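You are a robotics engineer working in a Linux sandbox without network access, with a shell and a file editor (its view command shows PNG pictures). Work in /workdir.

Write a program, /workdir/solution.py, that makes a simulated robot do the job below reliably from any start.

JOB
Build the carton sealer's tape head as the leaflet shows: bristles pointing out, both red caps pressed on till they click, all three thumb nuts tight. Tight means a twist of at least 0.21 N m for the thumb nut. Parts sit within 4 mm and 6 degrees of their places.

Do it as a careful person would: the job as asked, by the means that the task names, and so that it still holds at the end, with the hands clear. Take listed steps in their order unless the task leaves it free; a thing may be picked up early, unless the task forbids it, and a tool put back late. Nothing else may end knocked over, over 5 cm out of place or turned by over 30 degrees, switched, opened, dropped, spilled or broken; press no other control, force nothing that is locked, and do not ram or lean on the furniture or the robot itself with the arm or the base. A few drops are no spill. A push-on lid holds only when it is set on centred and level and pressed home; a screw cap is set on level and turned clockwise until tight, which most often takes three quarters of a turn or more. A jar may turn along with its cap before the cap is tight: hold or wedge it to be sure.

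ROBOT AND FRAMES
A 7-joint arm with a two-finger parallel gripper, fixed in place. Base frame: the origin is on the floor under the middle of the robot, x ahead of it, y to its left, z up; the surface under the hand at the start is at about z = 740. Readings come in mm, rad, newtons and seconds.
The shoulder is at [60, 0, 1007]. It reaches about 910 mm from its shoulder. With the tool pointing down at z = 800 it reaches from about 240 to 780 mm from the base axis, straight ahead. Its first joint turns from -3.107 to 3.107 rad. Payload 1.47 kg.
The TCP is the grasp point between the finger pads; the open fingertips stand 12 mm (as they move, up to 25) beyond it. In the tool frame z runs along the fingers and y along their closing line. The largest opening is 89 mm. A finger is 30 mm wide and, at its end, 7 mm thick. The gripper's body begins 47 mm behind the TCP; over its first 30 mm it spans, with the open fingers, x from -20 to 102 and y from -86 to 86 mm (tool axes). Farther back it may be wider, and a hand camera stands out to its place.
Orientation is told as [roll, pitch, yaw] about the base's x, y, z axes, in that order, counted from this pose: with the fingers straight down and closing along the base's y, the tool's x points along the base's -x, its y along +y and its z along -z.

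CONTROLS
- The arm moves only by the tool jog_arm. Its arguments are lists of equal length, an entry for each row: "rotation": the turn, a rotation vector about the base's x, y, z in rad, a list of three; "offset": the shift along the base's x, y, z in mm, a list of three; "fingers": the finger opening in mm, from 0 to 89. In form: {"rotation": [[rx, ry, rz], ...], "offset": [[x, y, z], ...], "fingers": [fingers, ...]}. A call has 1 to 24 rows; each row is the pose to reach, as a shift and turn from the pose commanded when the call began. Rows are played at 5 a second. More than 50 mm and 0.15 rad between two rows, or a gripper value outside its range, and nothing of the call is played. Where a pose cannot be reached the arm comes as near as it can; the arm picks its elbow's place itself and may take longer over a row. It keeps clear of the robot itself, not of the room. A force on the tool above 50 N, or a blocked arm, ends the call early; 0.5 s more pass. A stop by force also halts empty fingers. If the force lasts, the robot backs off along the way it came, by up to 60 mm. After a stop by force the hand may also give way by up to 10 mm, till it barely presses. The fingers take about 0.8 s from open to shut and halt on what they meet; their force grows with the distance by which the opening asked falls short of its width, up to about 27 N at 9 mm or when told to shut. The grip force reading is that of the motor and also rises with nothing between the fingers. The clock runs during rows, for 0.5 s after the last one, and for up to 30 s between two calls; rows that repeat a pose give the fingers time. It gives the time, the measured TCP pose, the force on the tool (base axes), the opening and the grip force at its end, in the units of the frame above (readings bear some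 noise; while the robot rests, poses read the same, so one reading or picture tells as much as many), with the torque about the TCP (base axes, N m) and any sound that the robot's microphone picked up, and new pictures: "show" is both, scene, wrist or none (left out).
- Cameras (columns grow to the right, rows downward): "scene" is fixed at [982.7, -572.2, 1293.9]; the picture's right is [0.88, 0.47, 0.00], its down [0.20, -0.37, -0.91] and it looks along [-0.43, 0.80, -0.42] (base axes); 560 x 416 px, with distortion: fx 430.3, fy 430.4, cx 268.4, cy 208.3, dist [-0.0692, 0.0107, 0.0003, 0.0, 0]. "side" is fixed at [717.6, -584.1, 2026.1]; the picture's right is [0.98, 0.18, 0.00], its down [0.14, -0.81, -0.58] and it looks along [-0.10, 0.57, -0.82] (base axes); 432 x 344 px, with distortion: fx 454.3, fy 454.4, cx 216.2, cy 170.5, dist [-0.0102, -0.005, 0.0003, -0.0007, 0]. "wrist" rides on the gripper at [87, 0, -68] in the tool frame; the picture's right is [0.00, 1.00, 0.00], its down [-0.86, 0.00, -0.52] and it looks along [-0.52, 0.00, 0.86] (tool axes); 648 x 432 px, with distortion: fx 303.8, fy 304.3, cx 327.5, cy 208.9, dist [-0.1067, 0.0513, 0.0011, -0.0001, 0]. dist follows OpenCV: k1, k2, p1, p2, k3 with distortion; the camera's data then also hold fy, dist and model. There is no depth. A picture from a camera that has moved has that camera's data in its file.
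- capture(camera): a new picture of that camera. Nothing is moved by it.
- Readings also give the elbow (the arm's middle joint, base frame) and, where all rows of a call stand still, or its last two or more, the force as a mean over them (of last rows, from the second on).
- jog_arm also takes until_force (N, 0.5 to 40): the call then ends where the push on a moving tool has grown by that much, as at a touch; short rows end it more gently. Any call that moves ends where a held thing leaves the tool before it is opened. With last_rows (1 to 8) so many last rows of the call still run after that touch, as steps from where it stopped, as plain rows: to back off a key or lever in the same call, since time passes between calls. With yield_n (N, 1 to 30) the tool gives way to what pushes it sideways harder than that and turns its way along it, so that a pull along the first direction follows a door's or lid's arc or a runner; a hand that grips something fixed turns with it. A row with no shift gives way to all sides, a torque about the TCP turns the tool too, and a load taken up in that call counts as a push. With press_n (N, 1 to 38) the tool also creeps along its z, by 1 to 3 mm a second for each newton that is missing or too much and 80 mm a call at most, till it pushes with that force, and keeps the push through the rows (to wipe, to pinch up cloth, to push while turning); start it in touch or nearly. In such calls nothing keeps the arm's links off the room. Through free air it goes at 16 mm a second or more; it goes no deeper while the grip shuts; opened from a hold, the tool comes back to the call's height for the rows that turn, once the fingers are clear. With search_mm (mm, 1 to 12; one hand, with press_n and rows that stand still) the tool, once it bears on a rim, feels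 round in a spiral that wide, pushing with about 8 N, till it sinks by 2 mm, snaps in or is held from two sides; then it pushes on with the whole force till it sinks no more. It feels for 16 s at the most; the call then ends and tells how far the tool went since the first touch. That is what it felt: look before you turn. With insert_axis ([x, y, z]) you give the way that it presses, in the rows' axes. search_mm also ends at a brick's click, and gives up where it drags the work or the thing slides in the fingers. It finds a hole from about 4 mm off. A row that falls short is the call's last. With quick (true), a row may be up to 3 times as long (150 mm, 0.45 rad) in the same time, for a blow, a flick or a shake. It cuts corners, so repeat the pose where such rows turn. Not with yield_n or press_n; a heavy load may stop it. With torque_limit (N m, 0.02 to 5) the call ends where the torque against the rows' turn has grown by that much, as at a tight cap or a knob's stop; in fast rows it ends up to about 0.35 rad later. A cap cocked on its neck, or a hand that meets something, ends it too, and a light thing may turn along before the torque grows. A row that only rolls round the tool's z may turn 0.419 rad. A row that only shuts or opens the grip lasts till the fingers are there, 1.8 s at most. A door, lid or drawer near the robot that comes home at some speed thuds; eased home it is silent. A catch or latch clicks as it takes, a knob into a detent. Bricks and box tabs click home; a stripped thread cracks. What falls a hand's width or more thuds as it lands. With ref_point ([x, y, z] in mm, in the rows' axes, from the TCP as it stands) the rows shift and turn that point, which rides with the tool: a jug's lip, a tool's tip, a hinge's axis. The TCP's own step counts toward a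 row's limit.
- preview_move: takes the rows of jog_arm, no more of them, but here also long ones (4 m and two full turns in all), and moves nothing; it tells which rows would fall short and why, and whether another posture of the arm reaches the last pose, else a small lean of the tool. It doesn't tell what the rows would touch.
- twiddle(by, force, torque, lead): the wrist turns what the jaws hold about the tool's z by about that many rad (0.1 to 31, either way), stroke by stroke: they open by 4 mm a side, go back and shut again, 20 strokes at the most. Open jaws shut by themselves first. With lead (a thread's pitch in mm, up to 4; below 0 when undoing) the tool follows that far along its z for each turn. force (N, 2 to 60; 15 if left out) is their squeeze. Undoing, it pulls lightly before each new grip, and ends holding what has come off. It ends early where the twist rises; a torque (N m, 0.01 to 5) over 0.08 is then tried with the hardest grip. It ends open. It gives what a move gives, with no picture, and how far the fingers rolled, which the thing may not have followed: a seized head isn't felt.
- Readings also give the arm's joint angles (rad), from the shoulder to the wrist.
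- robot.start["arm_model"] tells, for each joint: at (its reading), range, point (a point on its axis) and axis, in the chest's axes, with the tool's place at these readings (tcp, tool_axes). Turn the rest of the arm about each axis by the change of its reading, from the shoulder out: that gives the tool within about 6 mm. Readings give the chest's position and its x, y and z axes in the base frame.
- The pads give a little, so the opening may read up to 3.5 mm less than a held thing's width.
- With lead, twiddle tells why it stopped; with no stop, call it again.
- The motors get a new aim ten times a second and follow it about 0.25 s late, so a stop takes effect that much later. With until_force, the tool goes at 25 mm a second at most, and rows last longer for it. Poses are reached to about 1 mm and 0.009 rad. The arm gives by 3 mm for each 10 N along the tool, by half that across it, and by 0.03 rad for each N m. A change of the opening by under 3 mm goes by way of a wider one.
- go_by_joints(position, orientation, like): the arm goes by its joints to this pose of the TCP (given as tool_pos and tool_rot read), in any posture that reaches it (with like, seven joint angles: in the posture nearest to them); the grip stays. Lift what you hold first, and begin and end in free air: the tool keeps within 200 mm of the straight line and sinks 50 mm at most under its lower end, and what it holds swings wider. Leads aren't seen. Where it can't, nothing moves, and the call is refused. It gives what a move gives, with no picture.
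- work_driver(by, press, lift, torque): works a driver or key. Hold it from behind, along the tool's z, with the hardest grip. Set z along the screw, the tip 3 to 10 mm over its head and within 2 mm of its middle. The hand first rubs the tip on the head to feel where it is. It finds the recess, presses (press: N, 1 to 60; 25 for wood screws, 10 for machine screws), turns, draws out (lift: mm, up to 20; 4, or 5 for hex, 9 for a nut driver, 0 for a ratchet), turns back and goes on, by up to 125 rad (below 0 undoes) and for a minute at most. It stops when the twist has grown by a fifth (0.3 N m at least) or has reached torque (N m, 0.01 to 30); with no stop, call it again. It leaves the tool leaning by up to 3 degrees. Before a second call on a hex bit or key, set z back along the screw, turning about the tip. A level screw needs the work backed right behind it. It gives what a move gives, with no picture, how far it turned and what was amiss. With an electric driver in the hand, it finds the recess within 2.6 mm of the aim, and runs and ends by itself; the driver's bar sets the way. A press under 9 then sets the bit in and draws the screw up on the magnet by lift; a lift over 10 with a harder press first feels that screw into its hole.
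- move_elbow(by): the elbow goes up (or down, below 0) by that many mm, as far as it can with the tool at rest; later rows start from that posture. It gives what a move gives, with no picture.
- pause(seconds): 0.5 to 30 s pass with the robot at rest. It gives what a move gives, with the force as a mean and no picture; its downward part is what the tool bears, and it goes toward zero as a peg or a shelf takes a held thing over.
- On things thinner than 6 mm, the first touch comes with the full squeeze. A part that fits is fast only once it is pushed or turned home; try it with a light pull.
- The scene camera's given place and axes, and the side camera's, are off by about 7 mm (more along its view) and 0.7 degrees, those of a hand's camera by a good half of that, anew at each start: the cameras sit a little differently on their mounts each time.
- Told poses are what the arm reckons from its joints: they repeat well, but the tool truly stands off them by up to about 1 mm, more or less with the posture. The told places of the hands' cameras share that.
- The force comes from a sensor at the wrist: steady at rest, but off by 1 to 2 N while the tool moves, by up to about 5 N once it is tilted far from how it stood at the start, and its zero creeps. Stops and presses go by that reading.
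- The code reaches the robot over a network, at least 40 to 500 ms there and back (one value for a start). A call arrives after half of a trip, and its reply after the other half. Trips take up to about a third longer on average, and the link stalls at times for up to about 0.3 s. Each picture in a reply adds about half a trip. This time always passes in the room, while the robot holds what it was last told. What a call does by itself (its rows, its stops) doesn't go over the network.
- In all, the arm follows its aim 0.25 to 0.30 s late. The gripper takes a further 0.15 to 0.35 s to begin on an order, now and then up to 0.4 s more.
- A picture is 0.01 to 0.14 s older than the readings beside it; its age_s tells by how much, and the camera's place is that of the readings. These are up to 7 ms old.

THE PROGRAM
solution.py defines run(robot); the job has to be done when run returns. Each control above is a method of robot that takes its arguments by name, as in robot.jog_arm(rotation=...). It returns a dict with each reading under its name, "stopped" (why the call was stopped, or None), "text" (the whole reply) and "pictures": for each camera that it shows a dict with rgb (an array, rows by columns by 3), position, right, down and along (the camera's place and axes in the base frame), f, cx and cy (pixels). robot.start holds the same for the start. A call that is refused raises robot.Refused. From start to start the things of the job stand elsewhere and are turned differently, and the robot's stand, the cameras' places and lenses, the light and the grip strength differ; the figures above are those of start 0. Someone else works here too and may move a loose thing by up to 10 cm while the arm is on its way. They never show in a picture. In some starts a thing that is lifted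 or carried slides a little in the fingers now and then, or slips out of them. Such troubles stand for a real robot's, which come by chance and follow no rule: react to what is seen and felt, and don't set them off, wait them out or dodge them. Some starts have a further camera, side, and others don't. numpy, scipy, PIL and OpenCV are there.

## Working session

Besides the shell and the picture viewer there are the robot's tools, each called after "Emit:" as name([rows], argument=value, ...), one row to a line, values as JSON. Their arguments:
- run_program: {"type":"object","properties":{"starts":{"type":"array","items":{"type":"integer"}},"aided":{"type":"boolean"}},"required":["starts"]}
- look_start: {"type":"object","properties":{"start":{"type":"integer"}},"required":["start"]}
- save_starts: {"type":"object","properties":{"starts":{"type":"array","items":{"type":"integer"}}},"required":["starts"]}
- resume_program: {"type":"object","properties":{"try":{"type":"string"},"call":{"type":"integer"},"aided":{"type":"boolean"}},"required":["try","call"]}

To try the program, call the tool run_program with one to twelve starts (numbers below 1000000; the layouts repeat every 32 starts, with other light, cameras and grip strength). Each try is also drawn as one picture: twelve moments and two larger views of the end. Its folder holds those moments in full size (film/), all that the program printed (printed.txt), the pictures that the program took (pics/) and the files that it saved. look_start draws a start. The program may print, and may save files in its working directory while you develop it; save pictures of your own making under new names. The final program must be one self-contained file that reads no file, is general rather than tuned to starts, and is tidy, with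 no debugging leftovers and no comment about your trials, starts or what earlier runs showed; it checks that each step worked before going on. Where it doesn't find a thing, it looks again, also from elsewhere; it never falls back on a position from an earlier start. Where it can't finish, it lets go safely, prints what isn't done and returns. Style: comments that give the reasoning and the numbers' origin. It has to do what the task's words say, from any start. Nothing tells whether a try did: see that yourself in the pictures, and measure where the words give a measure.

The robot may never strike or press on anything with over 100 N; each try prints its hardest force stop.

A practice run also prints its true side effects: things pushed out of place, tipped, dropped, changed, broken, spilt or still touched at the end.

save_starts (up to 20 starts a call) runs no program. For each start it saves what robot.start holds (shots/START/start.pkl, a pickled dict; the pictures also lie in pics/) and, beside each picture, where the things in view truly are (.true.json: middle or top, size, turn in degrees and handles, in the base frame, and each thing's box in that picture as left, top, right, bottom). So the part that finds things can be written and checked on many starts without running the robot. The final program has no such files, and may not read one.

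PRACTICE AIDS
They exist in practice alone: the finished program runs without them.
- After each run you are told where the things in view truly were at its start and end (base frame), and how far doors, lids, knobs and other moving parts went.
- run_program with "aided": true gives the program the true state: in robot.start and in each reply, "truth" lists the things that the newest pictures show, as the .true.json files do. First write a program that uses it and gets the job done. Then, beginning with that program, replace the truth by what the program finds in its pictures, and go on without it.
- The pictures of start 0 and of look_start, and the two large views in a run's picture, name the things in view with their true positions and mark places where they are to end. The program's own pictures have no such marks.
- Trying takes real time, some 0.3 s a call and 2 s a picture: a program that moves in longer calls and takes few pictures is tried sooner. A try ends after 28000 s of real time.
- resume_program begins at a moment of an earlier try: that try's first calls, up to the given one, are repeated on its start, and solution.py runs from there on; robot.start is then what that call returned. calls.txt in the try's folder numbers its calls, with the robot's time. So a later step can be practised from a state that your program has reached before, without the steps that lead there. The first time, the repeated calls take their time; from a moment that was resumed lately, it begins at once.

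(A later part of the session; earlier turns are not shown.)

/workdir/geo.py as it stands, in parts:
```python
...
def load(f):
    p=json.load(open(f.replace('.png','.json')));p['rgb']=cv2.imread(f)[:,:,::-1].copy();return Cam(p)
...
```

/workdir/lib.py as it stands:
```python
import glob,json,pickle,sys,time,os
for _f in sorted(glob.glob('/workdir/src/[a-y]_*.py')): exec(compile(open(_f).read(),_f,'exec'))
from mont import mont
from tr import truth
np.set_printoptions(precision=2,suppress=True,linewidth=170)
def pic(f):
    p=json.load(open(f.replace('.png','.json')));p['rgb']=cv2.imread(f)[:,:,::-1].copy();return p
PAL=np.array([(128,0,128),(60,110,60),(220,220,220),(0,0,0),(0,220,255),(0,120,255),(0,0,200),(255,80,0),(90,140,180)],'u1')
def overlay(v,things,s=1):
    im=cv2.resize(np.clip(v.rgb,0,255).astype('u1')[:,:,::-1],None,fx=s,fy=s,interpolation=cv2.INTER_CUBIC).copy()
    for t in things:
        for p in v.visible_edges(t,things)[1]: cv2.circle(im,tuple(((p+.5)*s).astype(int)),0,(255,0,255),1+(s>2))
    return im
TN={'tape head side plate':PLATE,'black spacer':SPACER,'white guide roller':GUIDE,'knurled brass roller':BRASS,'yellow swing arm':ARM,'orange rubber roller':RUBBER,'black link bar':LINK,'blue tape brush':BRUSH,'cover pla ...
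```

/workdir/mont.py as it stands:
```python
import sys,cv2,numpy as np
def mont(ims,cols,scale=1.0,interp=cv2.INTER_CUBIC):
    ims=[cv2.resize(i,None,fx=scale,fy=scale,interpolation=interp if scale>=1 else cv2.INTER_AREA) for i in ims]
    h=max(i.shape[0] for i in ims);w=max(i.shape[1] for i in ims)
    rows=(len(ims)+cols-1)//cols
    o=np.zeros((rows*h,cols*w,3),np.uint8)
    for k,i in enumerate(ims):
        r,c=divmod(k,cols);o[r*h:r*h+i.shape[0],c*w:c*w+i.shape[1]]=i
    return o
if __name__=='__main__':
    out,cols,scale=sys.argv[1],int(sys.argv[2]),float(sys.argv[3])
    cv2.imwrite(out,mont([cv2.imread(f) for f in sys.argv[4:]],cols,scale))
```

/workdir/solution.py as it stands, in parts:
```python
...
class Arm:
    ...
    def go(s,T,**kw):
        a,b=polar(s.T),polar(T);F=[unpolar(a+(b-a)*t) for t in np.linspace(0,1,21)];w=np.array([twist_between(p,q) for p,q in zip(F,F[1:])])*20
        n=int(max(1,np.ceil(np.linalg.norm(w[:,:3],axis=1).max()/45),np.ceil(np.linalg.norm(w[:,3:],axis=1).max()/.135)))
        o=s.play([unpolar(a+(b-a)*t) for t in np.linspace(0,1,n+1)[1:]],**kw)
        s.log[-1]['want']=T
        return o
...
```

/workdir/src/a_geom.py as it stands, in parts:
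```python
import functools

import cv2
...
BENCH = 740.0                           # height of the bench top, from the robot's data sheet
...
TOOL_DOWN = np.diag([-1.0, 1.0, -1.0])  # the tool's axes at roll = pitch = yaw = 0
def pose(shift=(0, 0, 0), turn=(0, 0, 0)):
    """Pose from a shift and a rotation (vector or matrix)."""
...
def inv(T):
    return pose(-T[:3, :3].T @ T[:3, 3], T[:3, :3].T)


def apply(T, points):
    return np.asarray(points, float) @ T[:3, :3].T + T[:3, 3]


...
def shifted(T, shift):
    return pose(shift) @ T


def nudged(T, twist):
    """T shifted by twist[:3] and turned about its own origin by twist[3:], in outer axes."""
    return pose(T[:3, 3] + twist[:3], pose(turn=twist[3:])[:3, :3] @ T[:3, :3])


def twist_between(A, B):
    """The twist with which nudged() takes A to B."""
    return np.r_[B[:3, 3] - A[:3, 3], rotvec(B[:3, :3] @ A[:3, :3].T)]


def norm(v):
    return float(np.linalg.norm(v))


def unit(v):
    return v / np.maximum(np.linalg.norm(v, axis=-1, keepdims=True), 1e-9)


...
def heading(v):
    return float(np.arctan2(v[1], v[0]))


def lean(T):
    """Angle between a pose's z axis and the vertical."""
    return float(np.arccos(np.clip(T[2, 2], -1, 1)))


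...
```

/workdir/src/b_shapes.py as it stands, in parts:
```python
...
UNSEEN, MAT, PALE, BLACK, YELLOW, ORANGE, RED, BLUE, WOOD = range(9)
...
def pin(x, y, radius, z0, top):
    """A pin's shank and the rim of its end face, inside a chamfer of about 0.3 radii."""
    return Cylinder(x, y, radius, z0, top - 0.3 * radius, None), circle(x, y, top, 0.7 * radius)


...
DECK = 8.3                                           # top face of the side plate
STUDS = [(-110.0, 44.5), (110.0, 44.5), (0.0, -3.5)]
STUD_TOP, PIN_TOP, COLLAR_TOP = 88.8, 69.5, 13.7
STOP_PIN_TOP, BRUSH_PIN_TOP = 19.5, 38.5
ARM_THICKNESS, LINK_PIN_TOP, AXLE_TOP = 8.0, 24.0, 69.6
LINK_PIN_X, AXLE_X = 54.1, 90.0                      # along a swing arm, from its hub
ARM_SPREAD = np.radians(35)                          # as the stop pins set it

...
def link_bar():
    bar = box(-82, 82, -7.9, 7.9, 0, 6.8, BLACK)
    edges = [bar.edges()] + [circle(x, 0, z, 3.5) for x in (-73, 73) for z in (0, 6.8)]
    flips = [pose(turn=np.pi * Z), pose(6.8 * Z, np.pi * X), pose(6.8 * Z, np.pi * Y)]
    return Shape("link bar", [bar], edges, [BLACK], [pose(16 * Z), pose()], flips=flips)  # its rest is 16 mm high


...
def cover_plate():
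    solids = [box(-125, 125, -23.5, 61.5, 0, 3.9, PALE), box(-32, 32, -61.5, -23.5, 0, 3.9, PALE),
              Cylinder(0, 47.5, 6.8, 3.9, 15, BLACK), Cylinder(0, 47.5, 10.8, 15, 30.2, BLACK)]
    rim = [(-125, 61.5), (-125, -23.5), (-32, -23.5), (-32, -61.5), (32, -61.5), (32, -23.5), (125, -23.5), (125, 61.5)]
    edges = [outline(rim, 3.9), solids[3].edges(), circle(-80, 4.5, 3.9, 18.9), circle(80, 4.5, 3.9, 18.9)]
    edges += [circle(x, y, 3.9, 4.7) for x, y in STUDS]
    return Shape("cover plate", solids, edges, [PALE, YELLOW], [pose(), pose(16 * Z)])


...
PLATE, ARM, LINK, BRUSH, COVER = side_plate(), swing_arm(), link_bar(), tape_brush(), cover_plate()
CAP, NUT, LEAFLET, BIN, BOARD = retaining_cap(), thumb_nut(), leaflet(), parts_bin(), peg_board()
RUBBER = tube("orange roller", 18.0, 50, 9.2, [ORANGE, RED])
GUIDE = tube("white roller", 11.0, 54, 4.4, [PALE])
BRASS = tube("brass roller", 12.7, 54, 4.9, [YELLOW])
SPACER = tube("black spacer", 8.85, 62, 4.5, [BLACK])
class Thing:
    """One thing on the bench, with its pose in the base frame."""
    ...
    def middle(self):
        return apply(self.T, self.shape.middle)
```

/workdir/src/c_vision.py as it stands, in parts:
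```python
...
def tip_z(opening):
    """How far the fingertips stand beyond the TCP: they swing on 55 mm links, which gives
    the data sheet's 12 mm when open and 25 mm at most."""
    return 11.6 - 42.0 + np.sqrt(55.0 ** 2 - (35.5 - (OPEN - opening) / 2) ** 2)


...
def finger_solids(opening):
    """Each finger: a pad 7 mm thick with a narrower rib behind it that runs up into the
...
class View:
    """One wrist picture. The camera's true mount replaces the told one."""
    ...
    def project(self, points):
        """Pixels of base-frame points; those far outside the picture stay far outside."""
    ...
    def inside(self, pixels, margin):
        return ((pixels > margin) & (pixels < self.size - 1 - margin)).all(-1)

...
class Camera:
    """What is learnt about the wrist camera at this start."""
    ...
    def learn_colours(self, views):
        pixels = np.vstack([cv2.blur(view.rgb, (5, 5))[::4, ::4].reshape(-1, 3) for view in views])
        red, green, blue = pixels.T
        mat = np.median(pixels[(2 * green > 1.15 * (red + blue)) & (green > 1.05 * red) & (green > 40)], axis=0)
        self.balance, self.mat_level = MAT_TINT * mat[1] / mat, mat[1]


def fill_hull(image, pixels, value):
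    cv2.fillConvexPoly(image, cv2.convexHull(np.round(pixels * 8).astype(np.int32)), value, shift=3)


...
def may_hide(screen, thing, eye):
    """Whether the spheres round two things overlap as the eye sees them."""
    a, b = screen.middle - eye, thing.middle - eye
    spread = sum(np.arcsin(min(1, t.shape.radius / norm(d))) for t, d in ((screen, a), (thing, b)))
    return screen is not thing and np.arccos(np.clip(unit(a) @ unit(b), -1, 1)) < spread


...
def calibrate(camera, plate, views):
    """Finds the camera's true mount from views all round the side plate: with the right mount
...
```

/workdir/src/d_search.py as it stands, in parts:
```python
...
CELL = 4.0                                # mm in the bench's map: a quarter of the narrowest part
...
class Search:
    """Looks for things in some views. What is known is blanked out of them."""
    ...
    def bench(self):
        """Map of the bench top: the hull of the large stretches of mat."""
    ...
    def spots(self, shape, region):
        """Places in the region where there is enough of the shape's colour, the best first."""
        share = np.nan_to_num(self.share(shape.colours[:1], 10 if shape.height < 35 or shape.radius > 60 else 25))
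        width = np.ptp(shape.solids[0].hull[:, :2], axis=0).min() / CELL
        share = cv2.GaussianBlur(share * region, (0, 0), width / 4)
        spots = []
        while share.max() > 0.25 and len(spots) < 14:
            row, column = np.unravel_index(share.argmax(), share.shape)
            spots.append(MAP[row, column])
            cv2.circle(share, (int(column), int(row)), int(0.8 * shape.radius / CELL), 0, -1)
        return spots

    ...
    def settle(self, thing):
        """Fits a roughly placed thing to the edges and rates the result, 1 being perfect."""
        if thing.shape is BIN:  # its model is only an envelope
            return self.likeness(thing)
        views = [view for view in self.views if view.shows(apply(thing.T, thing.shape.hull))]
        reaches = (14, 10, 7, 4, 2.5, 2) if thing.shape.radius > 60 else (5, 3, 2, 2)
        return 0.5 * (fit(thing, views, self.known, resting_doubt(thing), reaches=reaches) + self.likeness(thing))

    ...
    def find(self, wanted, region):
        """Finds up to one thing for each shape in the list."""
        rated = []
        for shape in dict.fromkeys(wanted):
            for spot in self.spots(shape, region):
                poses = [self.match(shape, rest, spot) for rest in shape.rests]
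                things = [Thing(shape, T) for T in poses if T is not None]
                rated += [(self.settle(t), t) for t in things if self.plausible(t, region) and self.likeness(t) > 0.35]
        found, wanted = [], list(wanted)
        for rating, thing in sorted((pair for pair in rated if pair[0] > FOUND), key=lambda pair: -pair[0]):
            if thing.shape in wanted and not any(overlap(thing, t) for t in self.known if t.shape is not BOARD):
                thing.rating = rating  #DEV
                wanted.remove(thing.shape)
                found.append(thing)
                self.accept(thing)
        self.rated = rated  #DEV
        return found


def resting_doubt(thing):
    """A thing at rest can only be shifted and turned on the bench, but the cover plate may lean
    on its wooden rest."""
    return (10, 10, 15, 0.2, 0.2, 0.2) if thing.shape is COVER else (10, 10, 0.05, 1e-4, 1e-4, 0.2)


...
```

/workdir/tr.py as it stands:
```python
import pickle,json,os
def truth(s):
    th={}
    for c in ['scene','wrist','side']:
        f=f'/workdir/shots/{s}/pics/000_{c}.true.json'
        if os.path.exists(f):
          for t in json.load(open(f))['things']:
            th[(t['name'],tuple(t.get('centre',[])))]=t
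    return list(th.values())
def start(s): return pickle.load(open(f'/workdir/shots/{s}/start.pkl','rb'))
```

```bash
cd /workdir && export OMP_NUM_THREADS=1 OPENBLAS_NUM_THREADS=1 && python3 - <<'E'
s=open('src/d_search.py').read()
s=s.replace("int(0.8 * shape.radius / CELL), 0, -1)","int(max(0.8 * shape.radius, 20) / CELL), 0, -1)")
s=s.replace("""        reaches = (14, 10, 7, 4, 2.5, 2) if thing.shape.radius > 60 else (5, 3, 2, 2)
""","""        reaches = [r for r in (30, 30, 20, 20, 14, 10, 7, 5, 3, 2, 2) if r <= 5 + thing.shape.radius / 10]
""")
s=s.replace("""        self.rated = rated  #DEV
        return found
""","""        self.rated = rated  #DEV
        return found + self.find(wanted, region) if found and wanted else found
""")
s=s.replace('"""Finds up to one thing for each shape in the list."""','"""Finds up to one thing for each shape in the list. Each round of finds is blanked out,\n        so that fainter spots get their turn."""')
open('src/d_search.py','w').write(s)
E
(python3 t_survey.py v/a.png runs/007_start{1,13,17,4} > /tmp/o1 2>&1 &  python3 t_survey.py v/b.png runs/007_start{8,16,0,5} > /tmp/o2 2>&1; wait; cat /tmp/o1 /tmp/o2); python3 - <<'E'
import pickle
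L=pickle.load(open('/workdir/runs/007_start8/log.pkl','rb'))
print(L[1].keys())
E
grep -rh "fall short" runs/*/printed.txt | head -8
```

```text
runs/007_start1 22 t 0.0 21.1 rej leaflet 0.62
   black s 0.68;  []
runs/007_start13 22 t 0.0 19.6 rej 
    []
runs/007_start17 22 t 0.0 24.1 rej 
   bin 0.69;  []
runs/007_start4 22 t 0.0 26.7 rej 
    []
runs/007_start8 22 t 0.0 20.8 rej swing a 0.49 swing a 0.48
   bin 0.70;  []
runs/007_start16 22 t 0.0 20.9 rej leaflet 0.56 swing a 0.45
    []
runs/007_start0 22 t 0.0 20.9 rej swing a 0.46
    []
runs/007_start5 22 t 0.0 25.1 rej 
    []
dict_keys(['stopped', 'time', 'tool_pos', 'tool_rot', 'ft_force', 'wrist_torque', 'opening', 'finger_force', 'joint angles', 'elbow', "joints allow a turn about the tool's z of", 'chest position', 'chest axes', 'cam', 'want'])
{'stopped': None, 'text': 'would fall short: row 2 (row 2: joint 1, 7 at its end (1 is at the shoulder); short by 287.0 mm and 0.0 rad; no clear posture reaches the last pose from here)', 'would fall short': 'row 2 (row 2: joint 1, 7 at its end (1 is at the shoulder); short by 287.0 mm and 0.0 rad; no clear posture reaches the last pose from here)', 'truth': [{'name': 'tape head side plate', 'centre': [519.0, 21.0, 784.0], 'size': [250.0, 123.0, 89.0], 'yaw': -90.0, 'tilt': 0, 'foot_top_z': [740.0, 829.0]}, {'name': 'black spacer', 'centre': [338.0, 335.0, 771.0], 'size': [18.0, 18.0, 62.0], 'yaw': -44.0, 'tilt': 0, 'foot_top_z': [740.0, 802.0]}, {'name': 'black spacer', 'centre': [305.0, 118.0, 771.0], 'size': [18.0, 18.0, 62.0], 'yaw': -131.0, 'tilt': 0, 'foot_top_z': [740.0, 802.0]}, {'name': 'black spacer', 'centre': [394.0, 130.0, 771.0], 'size': [18.0, 18.0, 62.0], 'yaw': -105.0, 'tilt': 0, 'foot_top_z': [740.0, 802.0]}, {'name': 'white guide roller', 'centre':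 [640.0, 229.0, 767.0], 'size': [22.0, 22.0, 54.0], 'yaw': 140.0, 'tilt': 0, 'foot_top_z': [740.0, 794.0]}, {'name': 'white guide roller', 'centre': [512.0, 494.0, 767.0], 'size': [22.0, 22.0, 54.0], 'yaw': -51.0, 'tilt': 0, 'foot_top_z': [740.0, 794.0]}, {'name': 'knurled brass roller', 'centre': [410.0, 81.0, 767.0], 'size': [26.0, 26.0, 54.0], 'yaw': 175.0, 'tilt': 0, 'foot_top_z': [740.0, 794.0]}, {'name': 'yellow swing arm', 'centre': [371.0, -435.0, 775.0], 'size': [114.0, 24.0, 70.0], 'yaw': -116.0, 'tilt': 0, 'foot_top_z': [740.0, 809.0]}, {'name': 'orange rubber roller', 'centre': [323.0, 202.0, 758.0], 'size': [36.0, 36.0, 50.0], 'yaw': 85.0, 'tilt': 90, 'foot_top_z': [737.0, 779.0]}, {'name': 'yellow swing arm', 'centre': [427.0, -229.0, 775.0], 'size': [114.0, 24.0, 70.0], 'yaw': -27.0, 'tilt': 0, 'foot_top_z': [740.0, 809.0]}, {'name': 'orange rubber roller', 'centre': [320.0, 404.0, 765.0], 'size': [36.0, 36.0, 50.0], 'yaw': 151.0, 'tilt': 0, 'foot_top_z': [740.0, 790.0]}, {'name': 'black link bar', 'centre': [345.0, 24.0, 759.0], 'size': [164.0, 16.0, 7.0], 'yaw': -91.0, 'tilt': 0, 'foot_top_z': [756.0, 763.0]}, {'name': 'blue tape brush', 'centre': [402.0, -141.0, 770.0], 'size': [44.0, 34.0, 60.0], 'yaw': 21.0, 'tilt': 0, 'foot_top_z': [740.0, 800.0]}, {'name': 'cover plate', 'centre': [602.0, -444.0, 756.0], 'size': [250.0, 123.0, 32.0], 'yaw': -30.0, 'tilt': 0, 'foot_top_z': [740.0, 772.0]}, {'name': 'red retaining cap', 'centre': [576.0, 353.0, 748.0], 'size': [18.0, 18.0, 17.0], 'yaw': -130.0, 'tilt': 0, 'foot_top_z': [740.0, 757.0]}, {'name': 'red retaining cap', 'centre': [572.0, 270.0, 748.0], 'size': [18.0, 18.0, 17.0], 'yaw': -170.0, 'tilt': 0, 'foot_top_z': [740.0, 757.0]}], 'pictures': {}}
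```

```bash
cd /workdir && cat > src/e_scene.py <<'E'


# ----------------------------------------------------------------------------------------
# What is where.
# ----------------------------------------------------------------------------------------

class Scene:
    def __init__(self):
        self.things = []
        self.top, self.mat, self.wood = (np.zeros(MAP.shape[:2], bool) for _ in range(3))

    def all(self, shape):
        return [thing for thing in self.things if thing.shape is shape]

    def loose(self, shape):
        return [thing for thing in self.all(shape) if not thing.mounted]

    def missing(self, group):
        return [shape for shape in dict.fromkeys(group) for _ in range(group.count(shape) - len(self.all(shape)))]

    def forget(self, thing):
        if thing in self.things:
            self.things.remove(thing)

    def update(self, views):
        """Checks the loose parts that these views show, since someone may have moved them, and
        looks for whatever is missing."""
        for thing in [t for t in self.things if not t.mounted and t.shape not in FIXTURES]:
            if any(view.inside(view.project(thing.middle), 20) for view in views):
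                screens = [t for t in self.things if any(may_hide(t, thing, view.T[:3, 3]) for view in views)]
                search = Search(views, screens)
                likeness = search.likeness(thing)
                if likeness < 0.55 and not (likeness > 0.2 and search.settle(thing) > 0.7):
                    print("  gone:", thing.shape.name, thing.middle.round(), round(likeness, 2))  #DEV
                    self.forget(thing)
        search = Search(views, self.things)
        if len(views) > 1:
            self.top |= search.bench()
        inner = ndimage.binary_erosion(self.top, iterations=2)
        for group in INVENTORY:
            if self.missing(group) and (len(views) > 1 or group[0] not in FIXTURES):
                found = search.find(self.missing(group), inner if group[0] in FIXTURES else inner & (MAP_RADIUS < 1000))
                self.things += found
                print("  found:", [(t.shape.name[:7], *t.middle.round().astype(int).tolist(), round(float(t.rating), 2)) for t in found])  #DEV
        for known, share in ((self.mat, search.share([MAT], 0)), (self.wood, search.share([WOOD], REST_HEIGHT))):
            known[~np.isnan(share)] = share[~np.isnan(share)] > 0.5

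    def obstacles(self, but=None):
        """Points on everything that the hand could hit."""
        rests = MAP[ndimage.binary_opening(self.wood & self.top, np.ones((2, 2)))]
        return np.vstack([np.c_[rests, np.full(len(rests), BENCH + z)] for z in (REST_HEIGHT / 2, REST_HEIGHT)]
                         + [apply(t.T, t.shape.skin) for t in self.things if t is not but])

    def free_spots(self, thing):
        """The roomiest places on the bare mat within easy reach."""
        taken = (~ndimage.binary_closing(self.mat, iterations=2) | ~self.top).astype(np.uint8)
        for other in [thing] + [t for t in self.things if t is not thing]:
            cells = (apply(other.T, other.shape.hull)[:, :2] - MAP[0, 0]) / CELL
            fill_hull(taken, cells[:, ::-1], int(other is not thing))
        room = ndimage.distance_transform_edt(taken == 0) * (MAP_RADIUS > 330) * (MAP_RADIUS < 660)
        spots = []
        while len(spots) < 3 and CELL * room.max() > 0.6 * thing.shape.radius + 15:
            spots.append(MAP[np.unravel_index(room.argmax(), room.shape)])
            room[np.linalg.norm(MAP - spots[-1], axis=2) < 120] = 0
        return spots


def clearance(T, opening, points, load=None):
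    """How far the hand at T, with a load given as (shape, pose in the tool frame), stays from
    the points and from the bench, up to 30 mm."""
    local = apply(inv(T), points[np.abs(points - apply(T, -100 * Z)).max(1) < 260])
    gaps = [30.0, min(apply(T, solid.hull)[:, 2].min() for solid in BODY) - BENCH]
    for solid in finger_solids(round(opening)) + BODY:
        near = local[((local > solid.hull.min(0) - 30) & (local < solid.hull.max(0) + 30)).all(1)]
        gaps.append(solid.distance(near).min(initial=30))
    if load:
        gaps.append(load[0].bounds.distance(apply(inv(load[1]), local)).min(initial=30))
    return min(gaps)
E
cat > src/f_hand.py <<'E'


# ----------------------------------------------------------------------------------------
# The arm.
# ----------------------------------------------------------------------------------------

# From the robot's arm model: the wrist lies 247 mm behind the TCP and 76 mm to the shoulder's
# side of the tool's axis, and gets at most 649 mm from the shoulder.
WRIST_BACK, WRIST_ASIDE, STRETCH = 247.0, 76.0, 649.0
MAX_ROLL = 2.55              # the last joint ends at 3.05 rad; the elbow's drift takes the rest
ROW_MM, ROW_RAD = 45, 0.135  # nine tenths of what a row may be


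class Trouble(Exception):
    """A step did not work. The message says what was seen or felt."""


def polar(T):
    """A tool pose as bearing, distance and height from the shoulder, lean (two numbers) and
    roll. At roll 0 the camera is on the far side and the last joint in mid-range."""
    offset = T[:3, 3] - SHOULDER
    R = pose(turn=-heading(offset) * Z)[:3, :3] @ T[:3, :3]
    tilt = unit(np.cross(Z, -R[:, 2])) * np.arccos(np.clip(-R[2, 2], -1, 1))
    roll = heading(pose(turn=-tilt)[:3, :3] @ R[:, 0])
    return np.array([heading(offset), norm(offset[:2]), T[2, 3], tilt[0], tilt[1], roll])


def unpolar(bearing, distance, height, tilt_x=0.0, tilt_y=0.0, roll=0.0):
    return (pose((*SHOULDER[:2], 0), bearing * Z) @ pose((distance, 0, height), (tilt_x, tilt_y, 0))
            @ pose(turn=(roll + np.pi) * Z) @ pose(turn=TOOL_DOWN))


def slack(T):
    """How many mm the arm is short of being stretched straight, with the tool at T."""
    x, y, z = apply(inv(T), SHOULDER)
    return STRETCH - np.hypot(np.hypot(x, y) - WRIST_ASIDE, z + WRIST_BACK)


def within_reach(T, spare=6):
    """T, drawn toward the shoulder as far as the arm needs."""
    while slack(T) < spare:
        T = shifted(T, 4 * unit((SHOULDER - T[:3, 3]) * [1, 1, 0]))
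    return T


def eased(way, row_mm=ROW_MM):
    """Poses for the rows along way(0..1), with a gentle first and last row."""
    rates = 12 * np.array([twist_between(way(t), way(t + 1 / 12)) for t in np.arange(12) / 12])
    rows = max(np.linalg.norm(rates[:, :3], axis=1).max() / row_mm, np.linalg.norm(rates[:, 3:], axis=1).max() / ROW_RAD)
    shares = np.cumsum([0.4] + [1] * int(np.ceil(rows - 0.8)) + [0.4] if rows > 0.4 else [1])
    return [way(share / shares[-1]) for share in shares]


def straight(A, B, row_mm=ROW_MM):
    twist = twist_between(A, B)
    return eased(lambda t: nudged(A, t * twist), row_mm)


def swing(A, B):
    """Round the shoulder, so that the roll never passes the last joint's end."""
    a, b = polar(A), polar(B)
    return eased(lambda t: unpolar(*(a + t * (b - a))))


def alike(A, B, mm, rad):
    twist = twist_between(A, B)
    return norm(twist[:3]) < mm and norm(twist[3:]) < rad


class Hand:
    """Moves the tool and keeps track of its pose T. The told pose is rounded to the joints'
    encoder steps, about 1 mm, so the pose that was aimed at is kept as long as they agree."""

    def __init__(self, robot):
        self.robot, self.camera, self.fingers = robot, Camera(), OPEN
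        self.note(robot.start)

    def note(self, reply, aim=None):
        """Takes in a reply. Returns whether the tool got to its aim."""
        self.reply, self.opening, self.force = reply, reply["opening"], np.array(reply["ft_force"])
        told = pose(reply["tool_pos"], Rotation.from_euler("xyz", reply["tool_rot"]).as_matrix() @ TOOL_DOWN)
        arrived = aim is not None and not reply["stopped"] and alike(told, aim, 4, 0.025)
        self.T = aim if arrived else told
        return arrived

    def play(self, poses, **options):
        for first in range(0, len(poses), 24):
            rows = np.array([twist_between(self.T, T) for T in poses[first:first + 24]])
            reply = self.robot.jog_arm(offset=rows[:, :3].tolist(), rotation=rows[:, 3:].tolist(),
                                       fingers=[float(self.fingers)] * len(rows), **options)
            if not self.note(reply, poses[first + len(rows) - 1]):
                return False
        return True

    def move(self, T, row_mm=ROW_MM, **options):
        return self.play(straight(self.T, T, row_mm), **options)

    def set_fingers(self, opening):
        self.fingers = opening
        self.play([self.T])

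    def look(self):
        view = View(self.robot.capture(camera="wrist")["pictures"]["wrist"], self.opening, self.camera)
        self.T = view.hand  # the camera's place is told more finely than the tool's
        return view

    def go_elbow_up(self, T):
        """Goes to T by the joints, into the posture that polar() reckons with."""
        bearing, *_, roll = polar(T)
        angles = Rotation.from_matrix(T[:3, :3] @ TOOL_DOWN).as_euler("xyz")
        try:
            return self.note(self.robot.go_by_joints(position=T[:3, 3].tolist(), orientation=angles.tolist(),
                                                     like=[bearing, 0, 0, 2.1, 0, 1, -roll]), T)
        except self.robot.Refused:
            return False
E
cat > src/g_plan.py <<'E'


# ----------------------------------------------------------------------------------------
# Grips.
# ----------------------------------------------------------------------------------------

# spot: where the pads bite. width: the part's width there. depth: how far the fingertips go
# past the spot. across: the closing line, or None on a round section.
Hold = collections.namedtuple("Hold", "spot width depth across", defaults=[None])
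HOLDS = {
    ARM: [Hold((0, 0, 48), 22, 12)],
    # Only near its ends do the fingers fit between the pins and hubs round the link bar's seat.
    LINK: [Hold((x, 0, 3.4), 15.8, 2.4, Y) for x in (-67, 67)],
    BRUSH: [Hold((0, 0, 50), 43.8, 10, X)],
    RUBBER: [Hold((0, 0, 38), 36, 12)],
    CAP: [Hold((0, 0, 8), 17.8, 5)],
    GUIDE: [Hold((0, 0, 42), 22, 12)],
    BRASS: [Hold((0, 0, 42), 25.4, 12)],
    SPACER: [Hold((0, 0, 51), 17.7, 11)],
    COVER: [Hold((0, 47.5, 22.5), 21.6, 11)],
    NUT: [Hold((0, 0, 10), 29, 3.5)],
}
TURNS = np.radians(np.arange(0, 360, 15))
TILTS = np.radians([0, 12, -12, 25, -25, 35, -35, 45, -45, 55, -55, 62, -62])
LET_GO = 6.0  # the fingers open by this much to let go, clear of the pads' 3.5 mm of give

# upright: the part's pose, chosen among its flips. pick, put: the tool's poses. goal: where
# the part is then. opening: of the fingers on their way in.
Plan = collections.namedtuple("Plan", "hold upright pick put goal opening")


def grips(thing):
    """All the ways to take a thing, as (hold, its pose, the tool's pose)."""
    floor = apply(thing.T, thing.shape.hull)[:, 2].min()
    for T in (thing.T @ flip for flip in thing.shape.flips if (thing.T @ flip)[2, 2] > -0.5):
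        standing = lean(T) < 0.6
        for hold in HOLDS[thing.shape]:
            spot = apply(T, hold.spot)
            if hold.across is not None:
                lines = [side * T[:3, :3] @ hold.across for side in (-1, 1)]
            elif standing:
                lines = [unit(np.cross(T[:3, 2], (np.cos(a), np.sin(a), 0))) for a in heading(spot - SHOULDER) + TURNS]
            else:
                lines = [unit(np.cross(T[:3, 2], side * Z)) for side in (-1, 1)]
            for y, tilt in itertools.product([line_ for line_ in lines if abs(line_[2]) < 0.35], TILTS):
                z = pose(turn=tilt * y)[:3, :3] @ (-T[:3, 2] if standing else unit(y[2] * y - Z))
                x = np.cross(y, z)
                # A leaning pad bites with its low corner, which stays 1 mm above the thing's underside.
                aside = np.clip(-20 * x[2], -9, 9)
                depth = min(hold.depth, (spot[2] - floor - 1 - (15.5 - abs(aside)) * abs(x[2])) / max(-z[2], 0.1))
                if depth > min(3.5, hold.depth - 0.1):
                    yield hold, T, pose(spot, np.c_[x, y, z]) @ pose((-aside, 0, depth - tip_z(hold.width)))


def strain(T):
    """How awkward a tool pose is for the arm, there and a hand's width above; inf if too much."""
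    _, distance, _, sideways, inward, roll = polar(T)
    least = min(slack(T), slack(shifted(T, 70 * Z)))
    if least < 3 or abs(roll) + 0.9 * abs(sideways) > MAX_ROLL or distance + WRIST_BACK * np.sin(inward) < 185 or inward > 0.8:
        return np.inf
    return 0.1 * roll ** 2 + 5 * sideways ** 2 + 3 * abs(inward) + 12 / least


def plan_move(thing, goals, points, hand, most_tilt=np.inf):
    """The easiest way to bring a thing to one of the goals in a single grip, or None. most_tilt
    bounds the angle between the fingers and the thing's axis."""
    known = {}

    def crowding(T, opening):
        key = (T.round(1) + 0.0).tobytes(), opening
        if key not in known:
            gap = min(clearance(T, opening, points), clearance(T @ pose(-35 * Z), opening, points))
            known[key] = 12 / (gap + 1.5) if gap > 0.5 else np.inf
        return known[key]

    options = []
    for hold, upright, pick in grips(thing):
        held = inv(pick) @ upright
        cost = strain(pick) + 0.2 * abs(polar(pick)[5] - polar(hand)[5])
        if thing.shape is COVER:  # its weight hangs beside the knob, and should bear on a pad's face
            cost += 3 * abs(held[0, 1])
        if cost < np.inf and np.pi - lean(held) < most_tilt:
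            for goal in goals:
                put = goal @ inv(held)
                options.append((cost + strain(put) + 0.2 * abs(polar(put)[5] - polar(pick)[5]), hold, upright, pick, put, goal))
    best = (np.inf, None)
    for cost, hold, upright, pick, put, goal in sorted(options, key=lambda option: option[0]):
        if cost >= best[0]:
            break
        cost += crowding(shifted(put, drop_of(thing.shape) * Z), hold.width + LET_GO)
        for spare, risk in ((18, 0), (8, 1)):
            if cost < best[0] and cost + risk + crowding(pick, hold.width + spare) < best[0]:
                best = (cost + risk + crowding(pick, hold.width + spare), Plan(hold, upright, pick, put, goal, hold.width + spare))
    return best[1]


def drop_of(shape):
    """How far above its seat a part is let go. The link bar slides the last of the way down its
    pins by itself, as a finger would otherwise open against a stop pin."""
    return 5.0 if shape is LINK else 0.0
E
cat > src/h_job.py <<'E'


# ----------------------------------------------------------------------------------------
# The job.
# ----------------------------------------------------------------------------------------

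# place: the part's pose on the side plate, or on the swing arm with the number given as
# carrier. entry: how far above that its underside meets the top of its pin.
Seat = collections.namedtuple("Seat", "shape place entry carrier", defaults=[None])
ARM_PLACES = [pose((42 * side, 10.5, DECK), (side * ARM_SPREAD - np.pi / 2) * Z) for side in (-1, 1)]
COVER_LEVEL = DECK + 62
CAP_LEVEL = 59.0
SEATS = [  # in the leaflet's order
    *(Seat(ARM, place, PIN_TOP - DECK) for place in ARM_PLACES),
    Seat(LINK, pose((0, -33.8, DECK + ARM_THICKNESS)), LINK_PIN_TOP - ARM_THICKNESS),
    Seat(BRUSH, pose((0, -51.5, DECK)), BRUSH_PIN_TOP - DECK),
    *(Seat(RUBBER, pose((AXLE_X, 0, ARM_THICKNESS)), AXLE_TOP - ARM_THICKNESS, arm) for arm in (0, 1)),
    *(Seat(CAP, pose((AXLE_X, 0, CAP_LEVEL)), AXLE_TOP - CAP_LEVEL, arm) for arm in (0, 1)),
    *(Seat(shape, pose((x, 41.5, COLLAR_TOP)), PIN_TOP - COLLAR_TOP) for shape, x in ((GUIDE, -72), (GUIDE, 72), (BRASS, 0))),
    *(Seat(SPACER, pose((*stud, DECK)), STUD_TOP - DECK) for stud in STUDS),
    Seat(COVER, pose(COVER_LEVEL * Z), STUD_TOP - COVER_LEVEL),
    *(Seat(NUT, pose((*stud, COVER_LEVEL + 4)), STUD_TOP - COVER_LEVEL - 4) for stud in STUDS),
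]
# Two arcs of views from about 370 mm up, which overlap by half and cover all that the arm reaches.
SURVEY = ([unpolar(np.radians(bearing), 570, 1065, 0, -0.63) for bearing in (-55, -20, 15, 50, 85)]
          + [unpolar(np.radians(bearing), 415, 1050, 0, -0.3) for bearing in (88, 52, 15, -22, -58)])
SAFE_HEIGHT = 1060.0  # the fingertips clear the leaflet, the tallest thing on the bench


class Job:
    def __init__(self, robot):
        self.robot, self.hand, self.scene = robot, Hand(robot), Scene()
        self.plate, self.arms = None, []
        self.load = None  # the thing in the fingers and its pose in the tool frame

    # ---- Moving about

    def travel(self, T):
        """Goes to T over everything in the way, as low as that allows."""
        hand = self.hand
        points = self.scene.obstacles(but=self.load and self.load[0])
        load = self.load and (self.load[0].shape, self.load[1])
        for height in np.arange(min(hand.T[2, 3], T[2, 3]), SAFE_HEIGHT + 150, 25):
            A, B = (end if end[2, 3] >= height else within_reach(shifted(end, (height - end[2, 3]) * Z)) for end in (hand.T, T))
            way = swing(A, B)
            if all(clearance(P, max(hand.opening, hand.fingers), points, load) > 15 for P in [A] + way):
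                break
        way = (straight(hand.T, A) if A is not hand.T else []) + way + (straight(B, T) if B is not T else [])
        if not hand.play(way):
            raise Trouble(f"the arm stopped on its way ({hand.reply['stopped']})")

    def views_from(self, poses):
        views = []
        for T in poses:
            self.travel(T)
            views.append(self.hand.look())
        return views

    def survey(self):
        hand, scene = self.hand, self.scene
        hand.move(shifted(hand.T, max(0, SAFE_HEIGHT + 40 - hand.T[2, 3]) * Z))
        hand.go_elbow_up(shifted(SURVEY[0], 35 * Z))
        views = self.views_from(SURVEY)
        hand.camera.learn_colours(views)
        search = Search(views)
        top = search.bench()
        scene.things = search.find([LEAFLET], top) + search.find([PLATE, COVER], top)
        if not scene.all(PLATE):
            raise Trouble("the side plate was not found")
        plate = scene.all(PLATE)[0]
        bearing, distance = polar(plate.T)[:2]
        close = self.views_from([unpolar(bearing, distance, 890, roll=roll) @ pose(10 * X) for roll in (-2, 0, 2)])
        if not calibrate(hand.camera, plate, close + [v for v in views if v.inside(v.project(plate.middle), 70)]):
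            raise Trouble("the views of the side plate do not agree")
        self.plate, plate.mounted, scene.things = plate, True, [plate]
        scene.update(views + close)

    # ---- Taking a part

    def goals(self, seat):
        """The poses that a part may have on its seat, as the head stands now."""
        T = (self.plate if seat.carrier is None else self.arms[seat.carrier]).T @ seat.place
        if seat.shape is LINK:  # the arms have some play, so it goes by their pins
            left, right = (apply(arm.T, (LINK_PIN_X, 0, ARM_THICKNESS)) for arm in self.arms)
            T = pose((left + right) / 2, heading(right - left) * Z)
        if seat.shape.round:
            return [pose(T[:3, 3], (polar(T)[0] + turn) * Z) for turn in TURNS]
        return [T]

    def choose(self, seat):
        goals = self.goals(seat)
        for thing in sorted(self.scene.loose(seat.shape), key=lambda t: norm(t.middle - self.hand.T[:3, 3]) + 500 * lean(t.T)):
            if thing.shape.round and lean(thing.T) < 0.1:
                thing.T = pose(thing.T[:3, 3], polar(thing.T)[0] * Z)
            plan = plan_move(thing, goals, self.scene.obstacles(thing), self.hand.T, 0.05 if seat.shape in (CAP, NUT) else 0.5)
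            if plan:
                return thing, plan
        raise Trouble("no grip")

    def take(self, seat):
        hand = self.hand
        for _ in range(4):
            thing, plan = self.choose(seat)
            hand.fingers = OPEN
            self.travel(within_reach(plan.pick @ pose(-75 * Z)))
            view = hand.look()
            self.scene.update([view])
            if thing in self.scene.things:
                before = thing.T  #DEV
                score = fit(thing, [view], self.scene.things, resting_doubt(thing))
                show("close look", score, twist_between(before, thing.T))  #DEV
                break
        thing, plan = self.choose(seat)
        show("plan", polar(plan.pick), polar(plan.put), plan.opening, clearance(plan.pick, plan.opening, self.scene.obstacles(thing)), clearance(shifted(plan.put, drop_of(thing.shape) * Z), plan.hold.width + LET_GO, self.scene.obstacles(thing)))  #DEV
        hand.fingers = plan.opening
        self.travel(within_reach(plan.pick @ pose(-60 * Z)))
        hand.move(plan.pick @ pose(-30 * Z))
        if not hand.move(plan.pick, until_force=5):
            raise Trouble("the fingers met something on their way to it")
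        hand.set_fingers(0)
        show("shut", hand.opening, plan.hold.width, hand.reply["finger_force"], hand.force)  #DEV
        thing.T = plan.upright
        view = hand.look()
        score = fit(thing, [view], self.scene.things, (2, 2, 0.1, 0.01, 0.01, 0.05))
        show("gripped", score, twist_between(plan.upright, thing.T))  #DEV
        self.load = (thing, inv(hand.T) @ thing.T)
        hand.move(shifted(hand.T, 45 * Z), 20)
        show("lifted", hand.opening, hand.force, hand.reply["wrist_torque"])  #DEV
        return thing, plan

    # ---- Fitting a part

    def sight_head(self, view):
        """Finds the head in a view, and takes all that is mounted along."""
        before = self.plate.T
        score = fit(self.plate, [view], self.scene.things, (3, 3, 0.5, 0.002, 0.002, 0.03))
        show("  plate", score, twist_between(before, self.plate.T))  #DEV
        for thing in self.scene.things:
            if thing.mounted and thing is not self.plate:
                thing.T = self.plate.T @ inv(before) @ thing.T
        for arm in self.arms:
            before = arm.T  #DEV
            score = fit(arm, [view], self.scene.things, (0.3, 0.3, 0.01, 1e-4, 1e-4, 0.02))
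            show("  arm", score, twist_between(before, arm.T))  #DEV

    def sight_load(self, view):
        thing, held = self.load
        thing.T = view.hand @ held
        score = fit(thing, [view], self.scene.things, (1, 0.3, 1, 0.01, 0.05, 0.03), view.hand[:3, :3])
        show("  held", score, twist_between(held, inv(view.hand) @ thing.T))  #DEV
        self.load = (thing, inv(view.hand) @ thing.T)

    def aim(self, seat, above):
        """The tool's pose that has the held part so far above its seat."""
        goal = min(self.goals(seat), key=lambda T: norm(twist_between(T @ inv(self.load[1]), self.hand.T)[3:]))
        return shifted(goal, above * Z) @ inv(self.load[1])

    def mount(self, seat):
        hand = self.hand
        thing, plan = self.take(seat)
        self.travel(shifted(plan.goal, (seat.entry + 24) * Z) @ inv(self.load[1]))
        for _ in range(4):
            view = hand.look()
            self.sight_load(view)
            self.sight_head(view)
            aim = self.aim(seat, seat.entry + 4)
            show(" error", twist_between(hand.T, aim))  #DEV
            done = alike(hand.T, aim, 0.7, 0.01)
            hand.move(aim)
            if done:
                break
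        target = self.aim(seat, 0)
        force = hand.force
        hand.move(shifted(target, (drop_of(seat.shape) or -2) * Z), 5, until_force=5)
        show("down", twist_between(target, hand.T), hand.force - force, hand.reply["stopped"])  #DEV
        if seat.shape is CAP:
            for n in (10, 18, 26, 34):  #DEV
                hand.play([hand.T] * 6, press_n=n)  #DEV
                show("press", n, twist_between(target, hand.T), hand.force - force, hand.reply["text"][:300] if "click" in hand.reply["text"] else "")  #DEV
                if "click" in hand.reply["text"]: break  #DEV
        if seat.shape is NUT:
            for _ in range(4):  #DEV
                hand.note(self.robot.twiddle(by=25, lead=1.25, torque=0.28))  #DEV
                show("twiddle", twist_between(target, hand.T), hand.reply["text"])  #DEV
                hand.look()  #DEV
                if hand.reply["stopped"]: break  #DEV
        hand.set_fingers(plan.hold.width + LET_GO)
        thing.T, thing.mounted, self.load = target @ self.load[1], True, None
        hand.move(hand.T @ pose(-50 * Z), 25)
        view = hand.look()
        self.sight_head(view)
        before = thing.T
        score = fit(thing, [view], self.scene.things, (1, 1, 3, 0.02, 0.02, 0.05))
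        show("seated", score, twist_between(before, thing.T), inv(self.plate.T)[:3] @ thing.T[:, 3])  #DEV
        if seat.shape is ARM:
            self.arms.append(thing)
E
cat > src/z_run.py <<'E'


def run(robot):
    job = Job(robot)
    job.survey()
    for seat in SEATS:
        print("==", seat.shape.name, round(job.hand.reply["time"]))  #DEV
        job.mount(seat)
E
cat > dev.py <<'E'


# ---- development harness
import pickle as _pk, time as _tm, traceback as _tb
def show(*a):
    def f(x):
        if isinstance(x,(float,np.floating)): return f'{x:.2f}'
        if isinstance(x,np.ndarray):
            return '['+' '.join([f'{v:.1f}' if abs(v)>0 else '0' for v in x[:3]]+[f'{1e3*v:.0f}' for v in x[3:]])+']'
        return str(x)
    print(f'{_N[0]:3d}',*map(f,a))
_N=[0]
class _Log:
    def __init__(s,r): s._r=r; s.start=r.start; s.Refused=r.Refused; s.L=[('start',{},s.strip(r.start))]
    def strip(s,o): return {k:({c:{a:b for a,b in p.items() if a!='rgb'} for c,p in v.items()} if k=='pictures' else v) for k,v in o.items()}
    def __getattr__(s,n):
        def call(**k):
            _N[0]+=1
            try: o=getattr(s._r,n)(**k)
            except s._r.Refused as e:
                s.L.append((n,k,str(e)));show('REFUSED',n,e);raise
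            s.L.append((n,k,s.strip(o)))
            for key in o:
                if 'sound' in key or 'heard' in key: show('SOUND',key,o[key])
            return o
        return call
_run=run
def run(robot):
    r=_Log(robot)
    try: _run(r)
    except Exception: print(_tb.format_exc()[-1500:])
    print('calls',len(r.L),'time',[l[2]['time'] for l in r.L if isinstance(l[2],dict) and 'time' in l[2]][-1],'cpu',round(_tm.process_time()))
    _pk.dump(r.L,open('log.pkl','wb'))
E
cat > build.py <<'E'
import glob,sys
src=''.join(open(f).read() for f in sorted(glob.glob('/workdir/src/*.py')))
if 'final' in sys.argv: src=''.join(l for l in src.splitlines(True) if not l.rstrip().endswith('#DEV'))
else:
    for a in sys.argv[1:]: src+='\n'+open(a).read()
    src+=open('/workdir/dev.py').read()
compile(src,'s','exec');open('/workdir/solution.py','w').write(src);print(src.count('\n'),'lines')
E
cat > replay.py <<'E'
"""replay.py rundir : runs the current src on the logged replies (as long as the calls agree by name)"""
from lib import *
import lib
class Refused(Exception): pass
class End(Exception): pass
class Fake:
    Refused=Refused
    def __init__(s,d,stop=None):
        s.L=pickle.load(open(d+'/log.pkl','rb'));s.F=sorted(glob.glob(d+'/pics/*_wrist.png'),key=lambda f:int(os.path.basename(f).split('_')[0]));s.i=0;s.p=0;s.start=s.L[0][2];s.stop=stop
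    def __getattr__(s,n):
        def call(**k):
            s.i+=1;lib._N[0]=s.i
            if s.i>=len(s.L) or s.L[s.i][0]!=n or s.i==s.stop: raise End(s.i,n)
            o=s.L[s.i][2]
            if isinstance(o,str): raise Refused(o)
            if o.get('pictures',{}).get('wrist'):
                s.p+=1;o=dict(o,pictures={'wrist':dict(o['pictures']['wrist'],rgb=cv2.imread(s.F[s.p])[:,:,::-1].copy())})
            return o
        return call
exec(open('/workdir/src/z_run.py').read(),lib.__dict__);exec(open('/workdir/dev.py').read(),lib.__dict__)
if __name__=='__main__': lib._run(Fake(sys.argv[1]))
E
python3 - <<'E'
s=open('/workdir/src/a_geom.py').read()
s=s.replace("import functools\n","import collections\nimport functools\nimport itertools\n")
open('/workdir/src/a_geom.py','w').write(s)
s=open('/workdir/src/b_shapes.py').read()
s=s.replace("[pose(16 * Z), pose()], flips=flips)  # its rest is 16 mm high","[pose(REST_HEIGHT * Z), pose()], flips=flips)").replace("[pose(), pose(16 * Z)]","[pose(), pose(REST_HEIGHT * Z)]")
s=s.replace("ARM_SPREAD = np.radians(35) ","REST_HEIGHT = 16.0                                   # the wooden rests of link bar and cover plate\nARM_SPREAD = np.radians(35) ")
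open('/workdir/src/b_shapes.py','w').write(s)
E
export OMP_NUM_THREADS=1 OPENBLAS_NUM_THREADS=1; python3 build.py; cat > t_plan.py <<'E'
from replay import *
show=lib.show
SH={s.name:s for g in INVENTORY for s in g}
for d in sys.argv[1:]:
    class R: start=dict(tool_pos=[500,0,1000],tool_rot=[0,0,3.14],opening=89,ft_force=[0,0,0],stopped=None)
    j=Job(R);j.scene.things=[Thing(SH[n],T) for n,T in pickle.load(open(d+'/things.pkl','rb'))];j.plate=j.scene.all(PLATE)[0];j.plate.mounted=True
    print(d)
    for seat in SEATS:
        t0=time.time()
        try:
            t,p=j.choose(seat);P=j.scene.obstacles(t)
            show(seat.shape.name,time.time()-t0,polar(p.pick),polar(p.put),p.opening-p.hold.width,clearance(p.pick,p.opening,P),clearance(shifted(p.put,drop_of(t.shape)*Z),p.hold.width+LET_GO,P))
        except Trouble as e:
            t=j.scene.loose(seat.shape)[0];show(seat.shape.name,time.time()-t0,e,polar(t.T))
        t.T=j.goals(seat)[0];t.mounted=True
        if t.shape is ARM: j.arms.append(t)
E
python3 t_plan.py runs/007_start4
```

```text
1274 lines
runs/007_start4
  0 swing arm 1.06 [-0.7 525.5 800.5 0 0 0] [-0.3 449.3 808.9 -0 0 350] 18 18.73 9.25
  0 swing arm 1.08 [-1.0 561.2 800.5 0 0 262] [-0.2 506.5 808.9 -0 -0 655] 18 30.00 9.13
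  0 link bar 0.15 [-0.8 415.6 781.6 0 0 -767] [-0.2 555.3 781.9 0 0 786] 18.00 30.00 2.92
  0 tape brush 0.10 [-1.2 693.6 803.1 0 -0 2047] [-0.3 523.9 811.4 -0 -0 -670] 18.00 30.00 11.42
  0 orange roller 1.61 [-0.0 253.6 789.9 0 -0 262] [-0.5 481.8 806.2 0 -0 262] 18 30.00 11.33
  0 orange roller 1.07 [0.8 489.5 789.9 0 -0 -0] [-0.2 594.9 806.2 0 -0 -262] 18 27.26 15.70
  0 red cap 1.12 [0.1 588.2 767.6 0 -0 785] [-0.5 481.8 834.9 0 -0 -0] 18.00 22.57 3.25
  0 red cap 0.79 [0.3 511.5 767.6 0 -0 -0] [-0.2 594.9 834.9 0 -0 -0] 18.00 29.22 3.25
  0 white roller 2.02 [0.3 331.9 803.6 0 -0 -0] [-0.3 406.3 808.3 0 -0 262] 18 11.38 10.14
  0 white roller 1.88 [0.8 383.1 794.6 0 -0 -0] [-0.1 508.7 808.3 0 -0 1047] 18 22.05 10.37
  0 brass roller 2.37 [0.4 432.7 803.5 0 -0 -524] [-0.2 454.7 808.2 0 -0 -785] 18.00 9.32 9.03
  0 black spacer 1.91 [0.3 368.4 813.6 0 -0 524] [-0.4 381.3 812.9 0 -0 524] 18.00 18.72 8.32
  0 black spacer 2.09 [0.5 394.7 813.6 0 -0 524] [-0.0 537.2 812.9 0 -0 524] 18.00 14.80 8.12
  0 black spacer 2.47 [0.6 296.9 804.6 0 -0 -0] [-0.2 487.2 812.9 0 -0 -0] 18.00 30.00 2.66
  0 cover plate 0.34 [-0.8 639.0 791.6 1 2 -785] [-0.2 450.6 846.4 -0 0 -2430] 18.00 30.00 8.06
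  0 thumb nut 1.15 [0.2 522.9 770.9 0 -0 -0] [-0.4 381.3 845.1 0 -0 -0] 18 17.15 4.08
  0 thumb nut 1.01 [0.4 632.4 770.8 0 -0 -262] [-0.0 537.2 845.1 0 -0 -262] 18 25.97 4.21
  0 thumb nut 1.09 [0.5 662.8 770.8 0 -0 785] [-0.2 487.2 845.1 0 -0 785] 18 18.93 4.08
```

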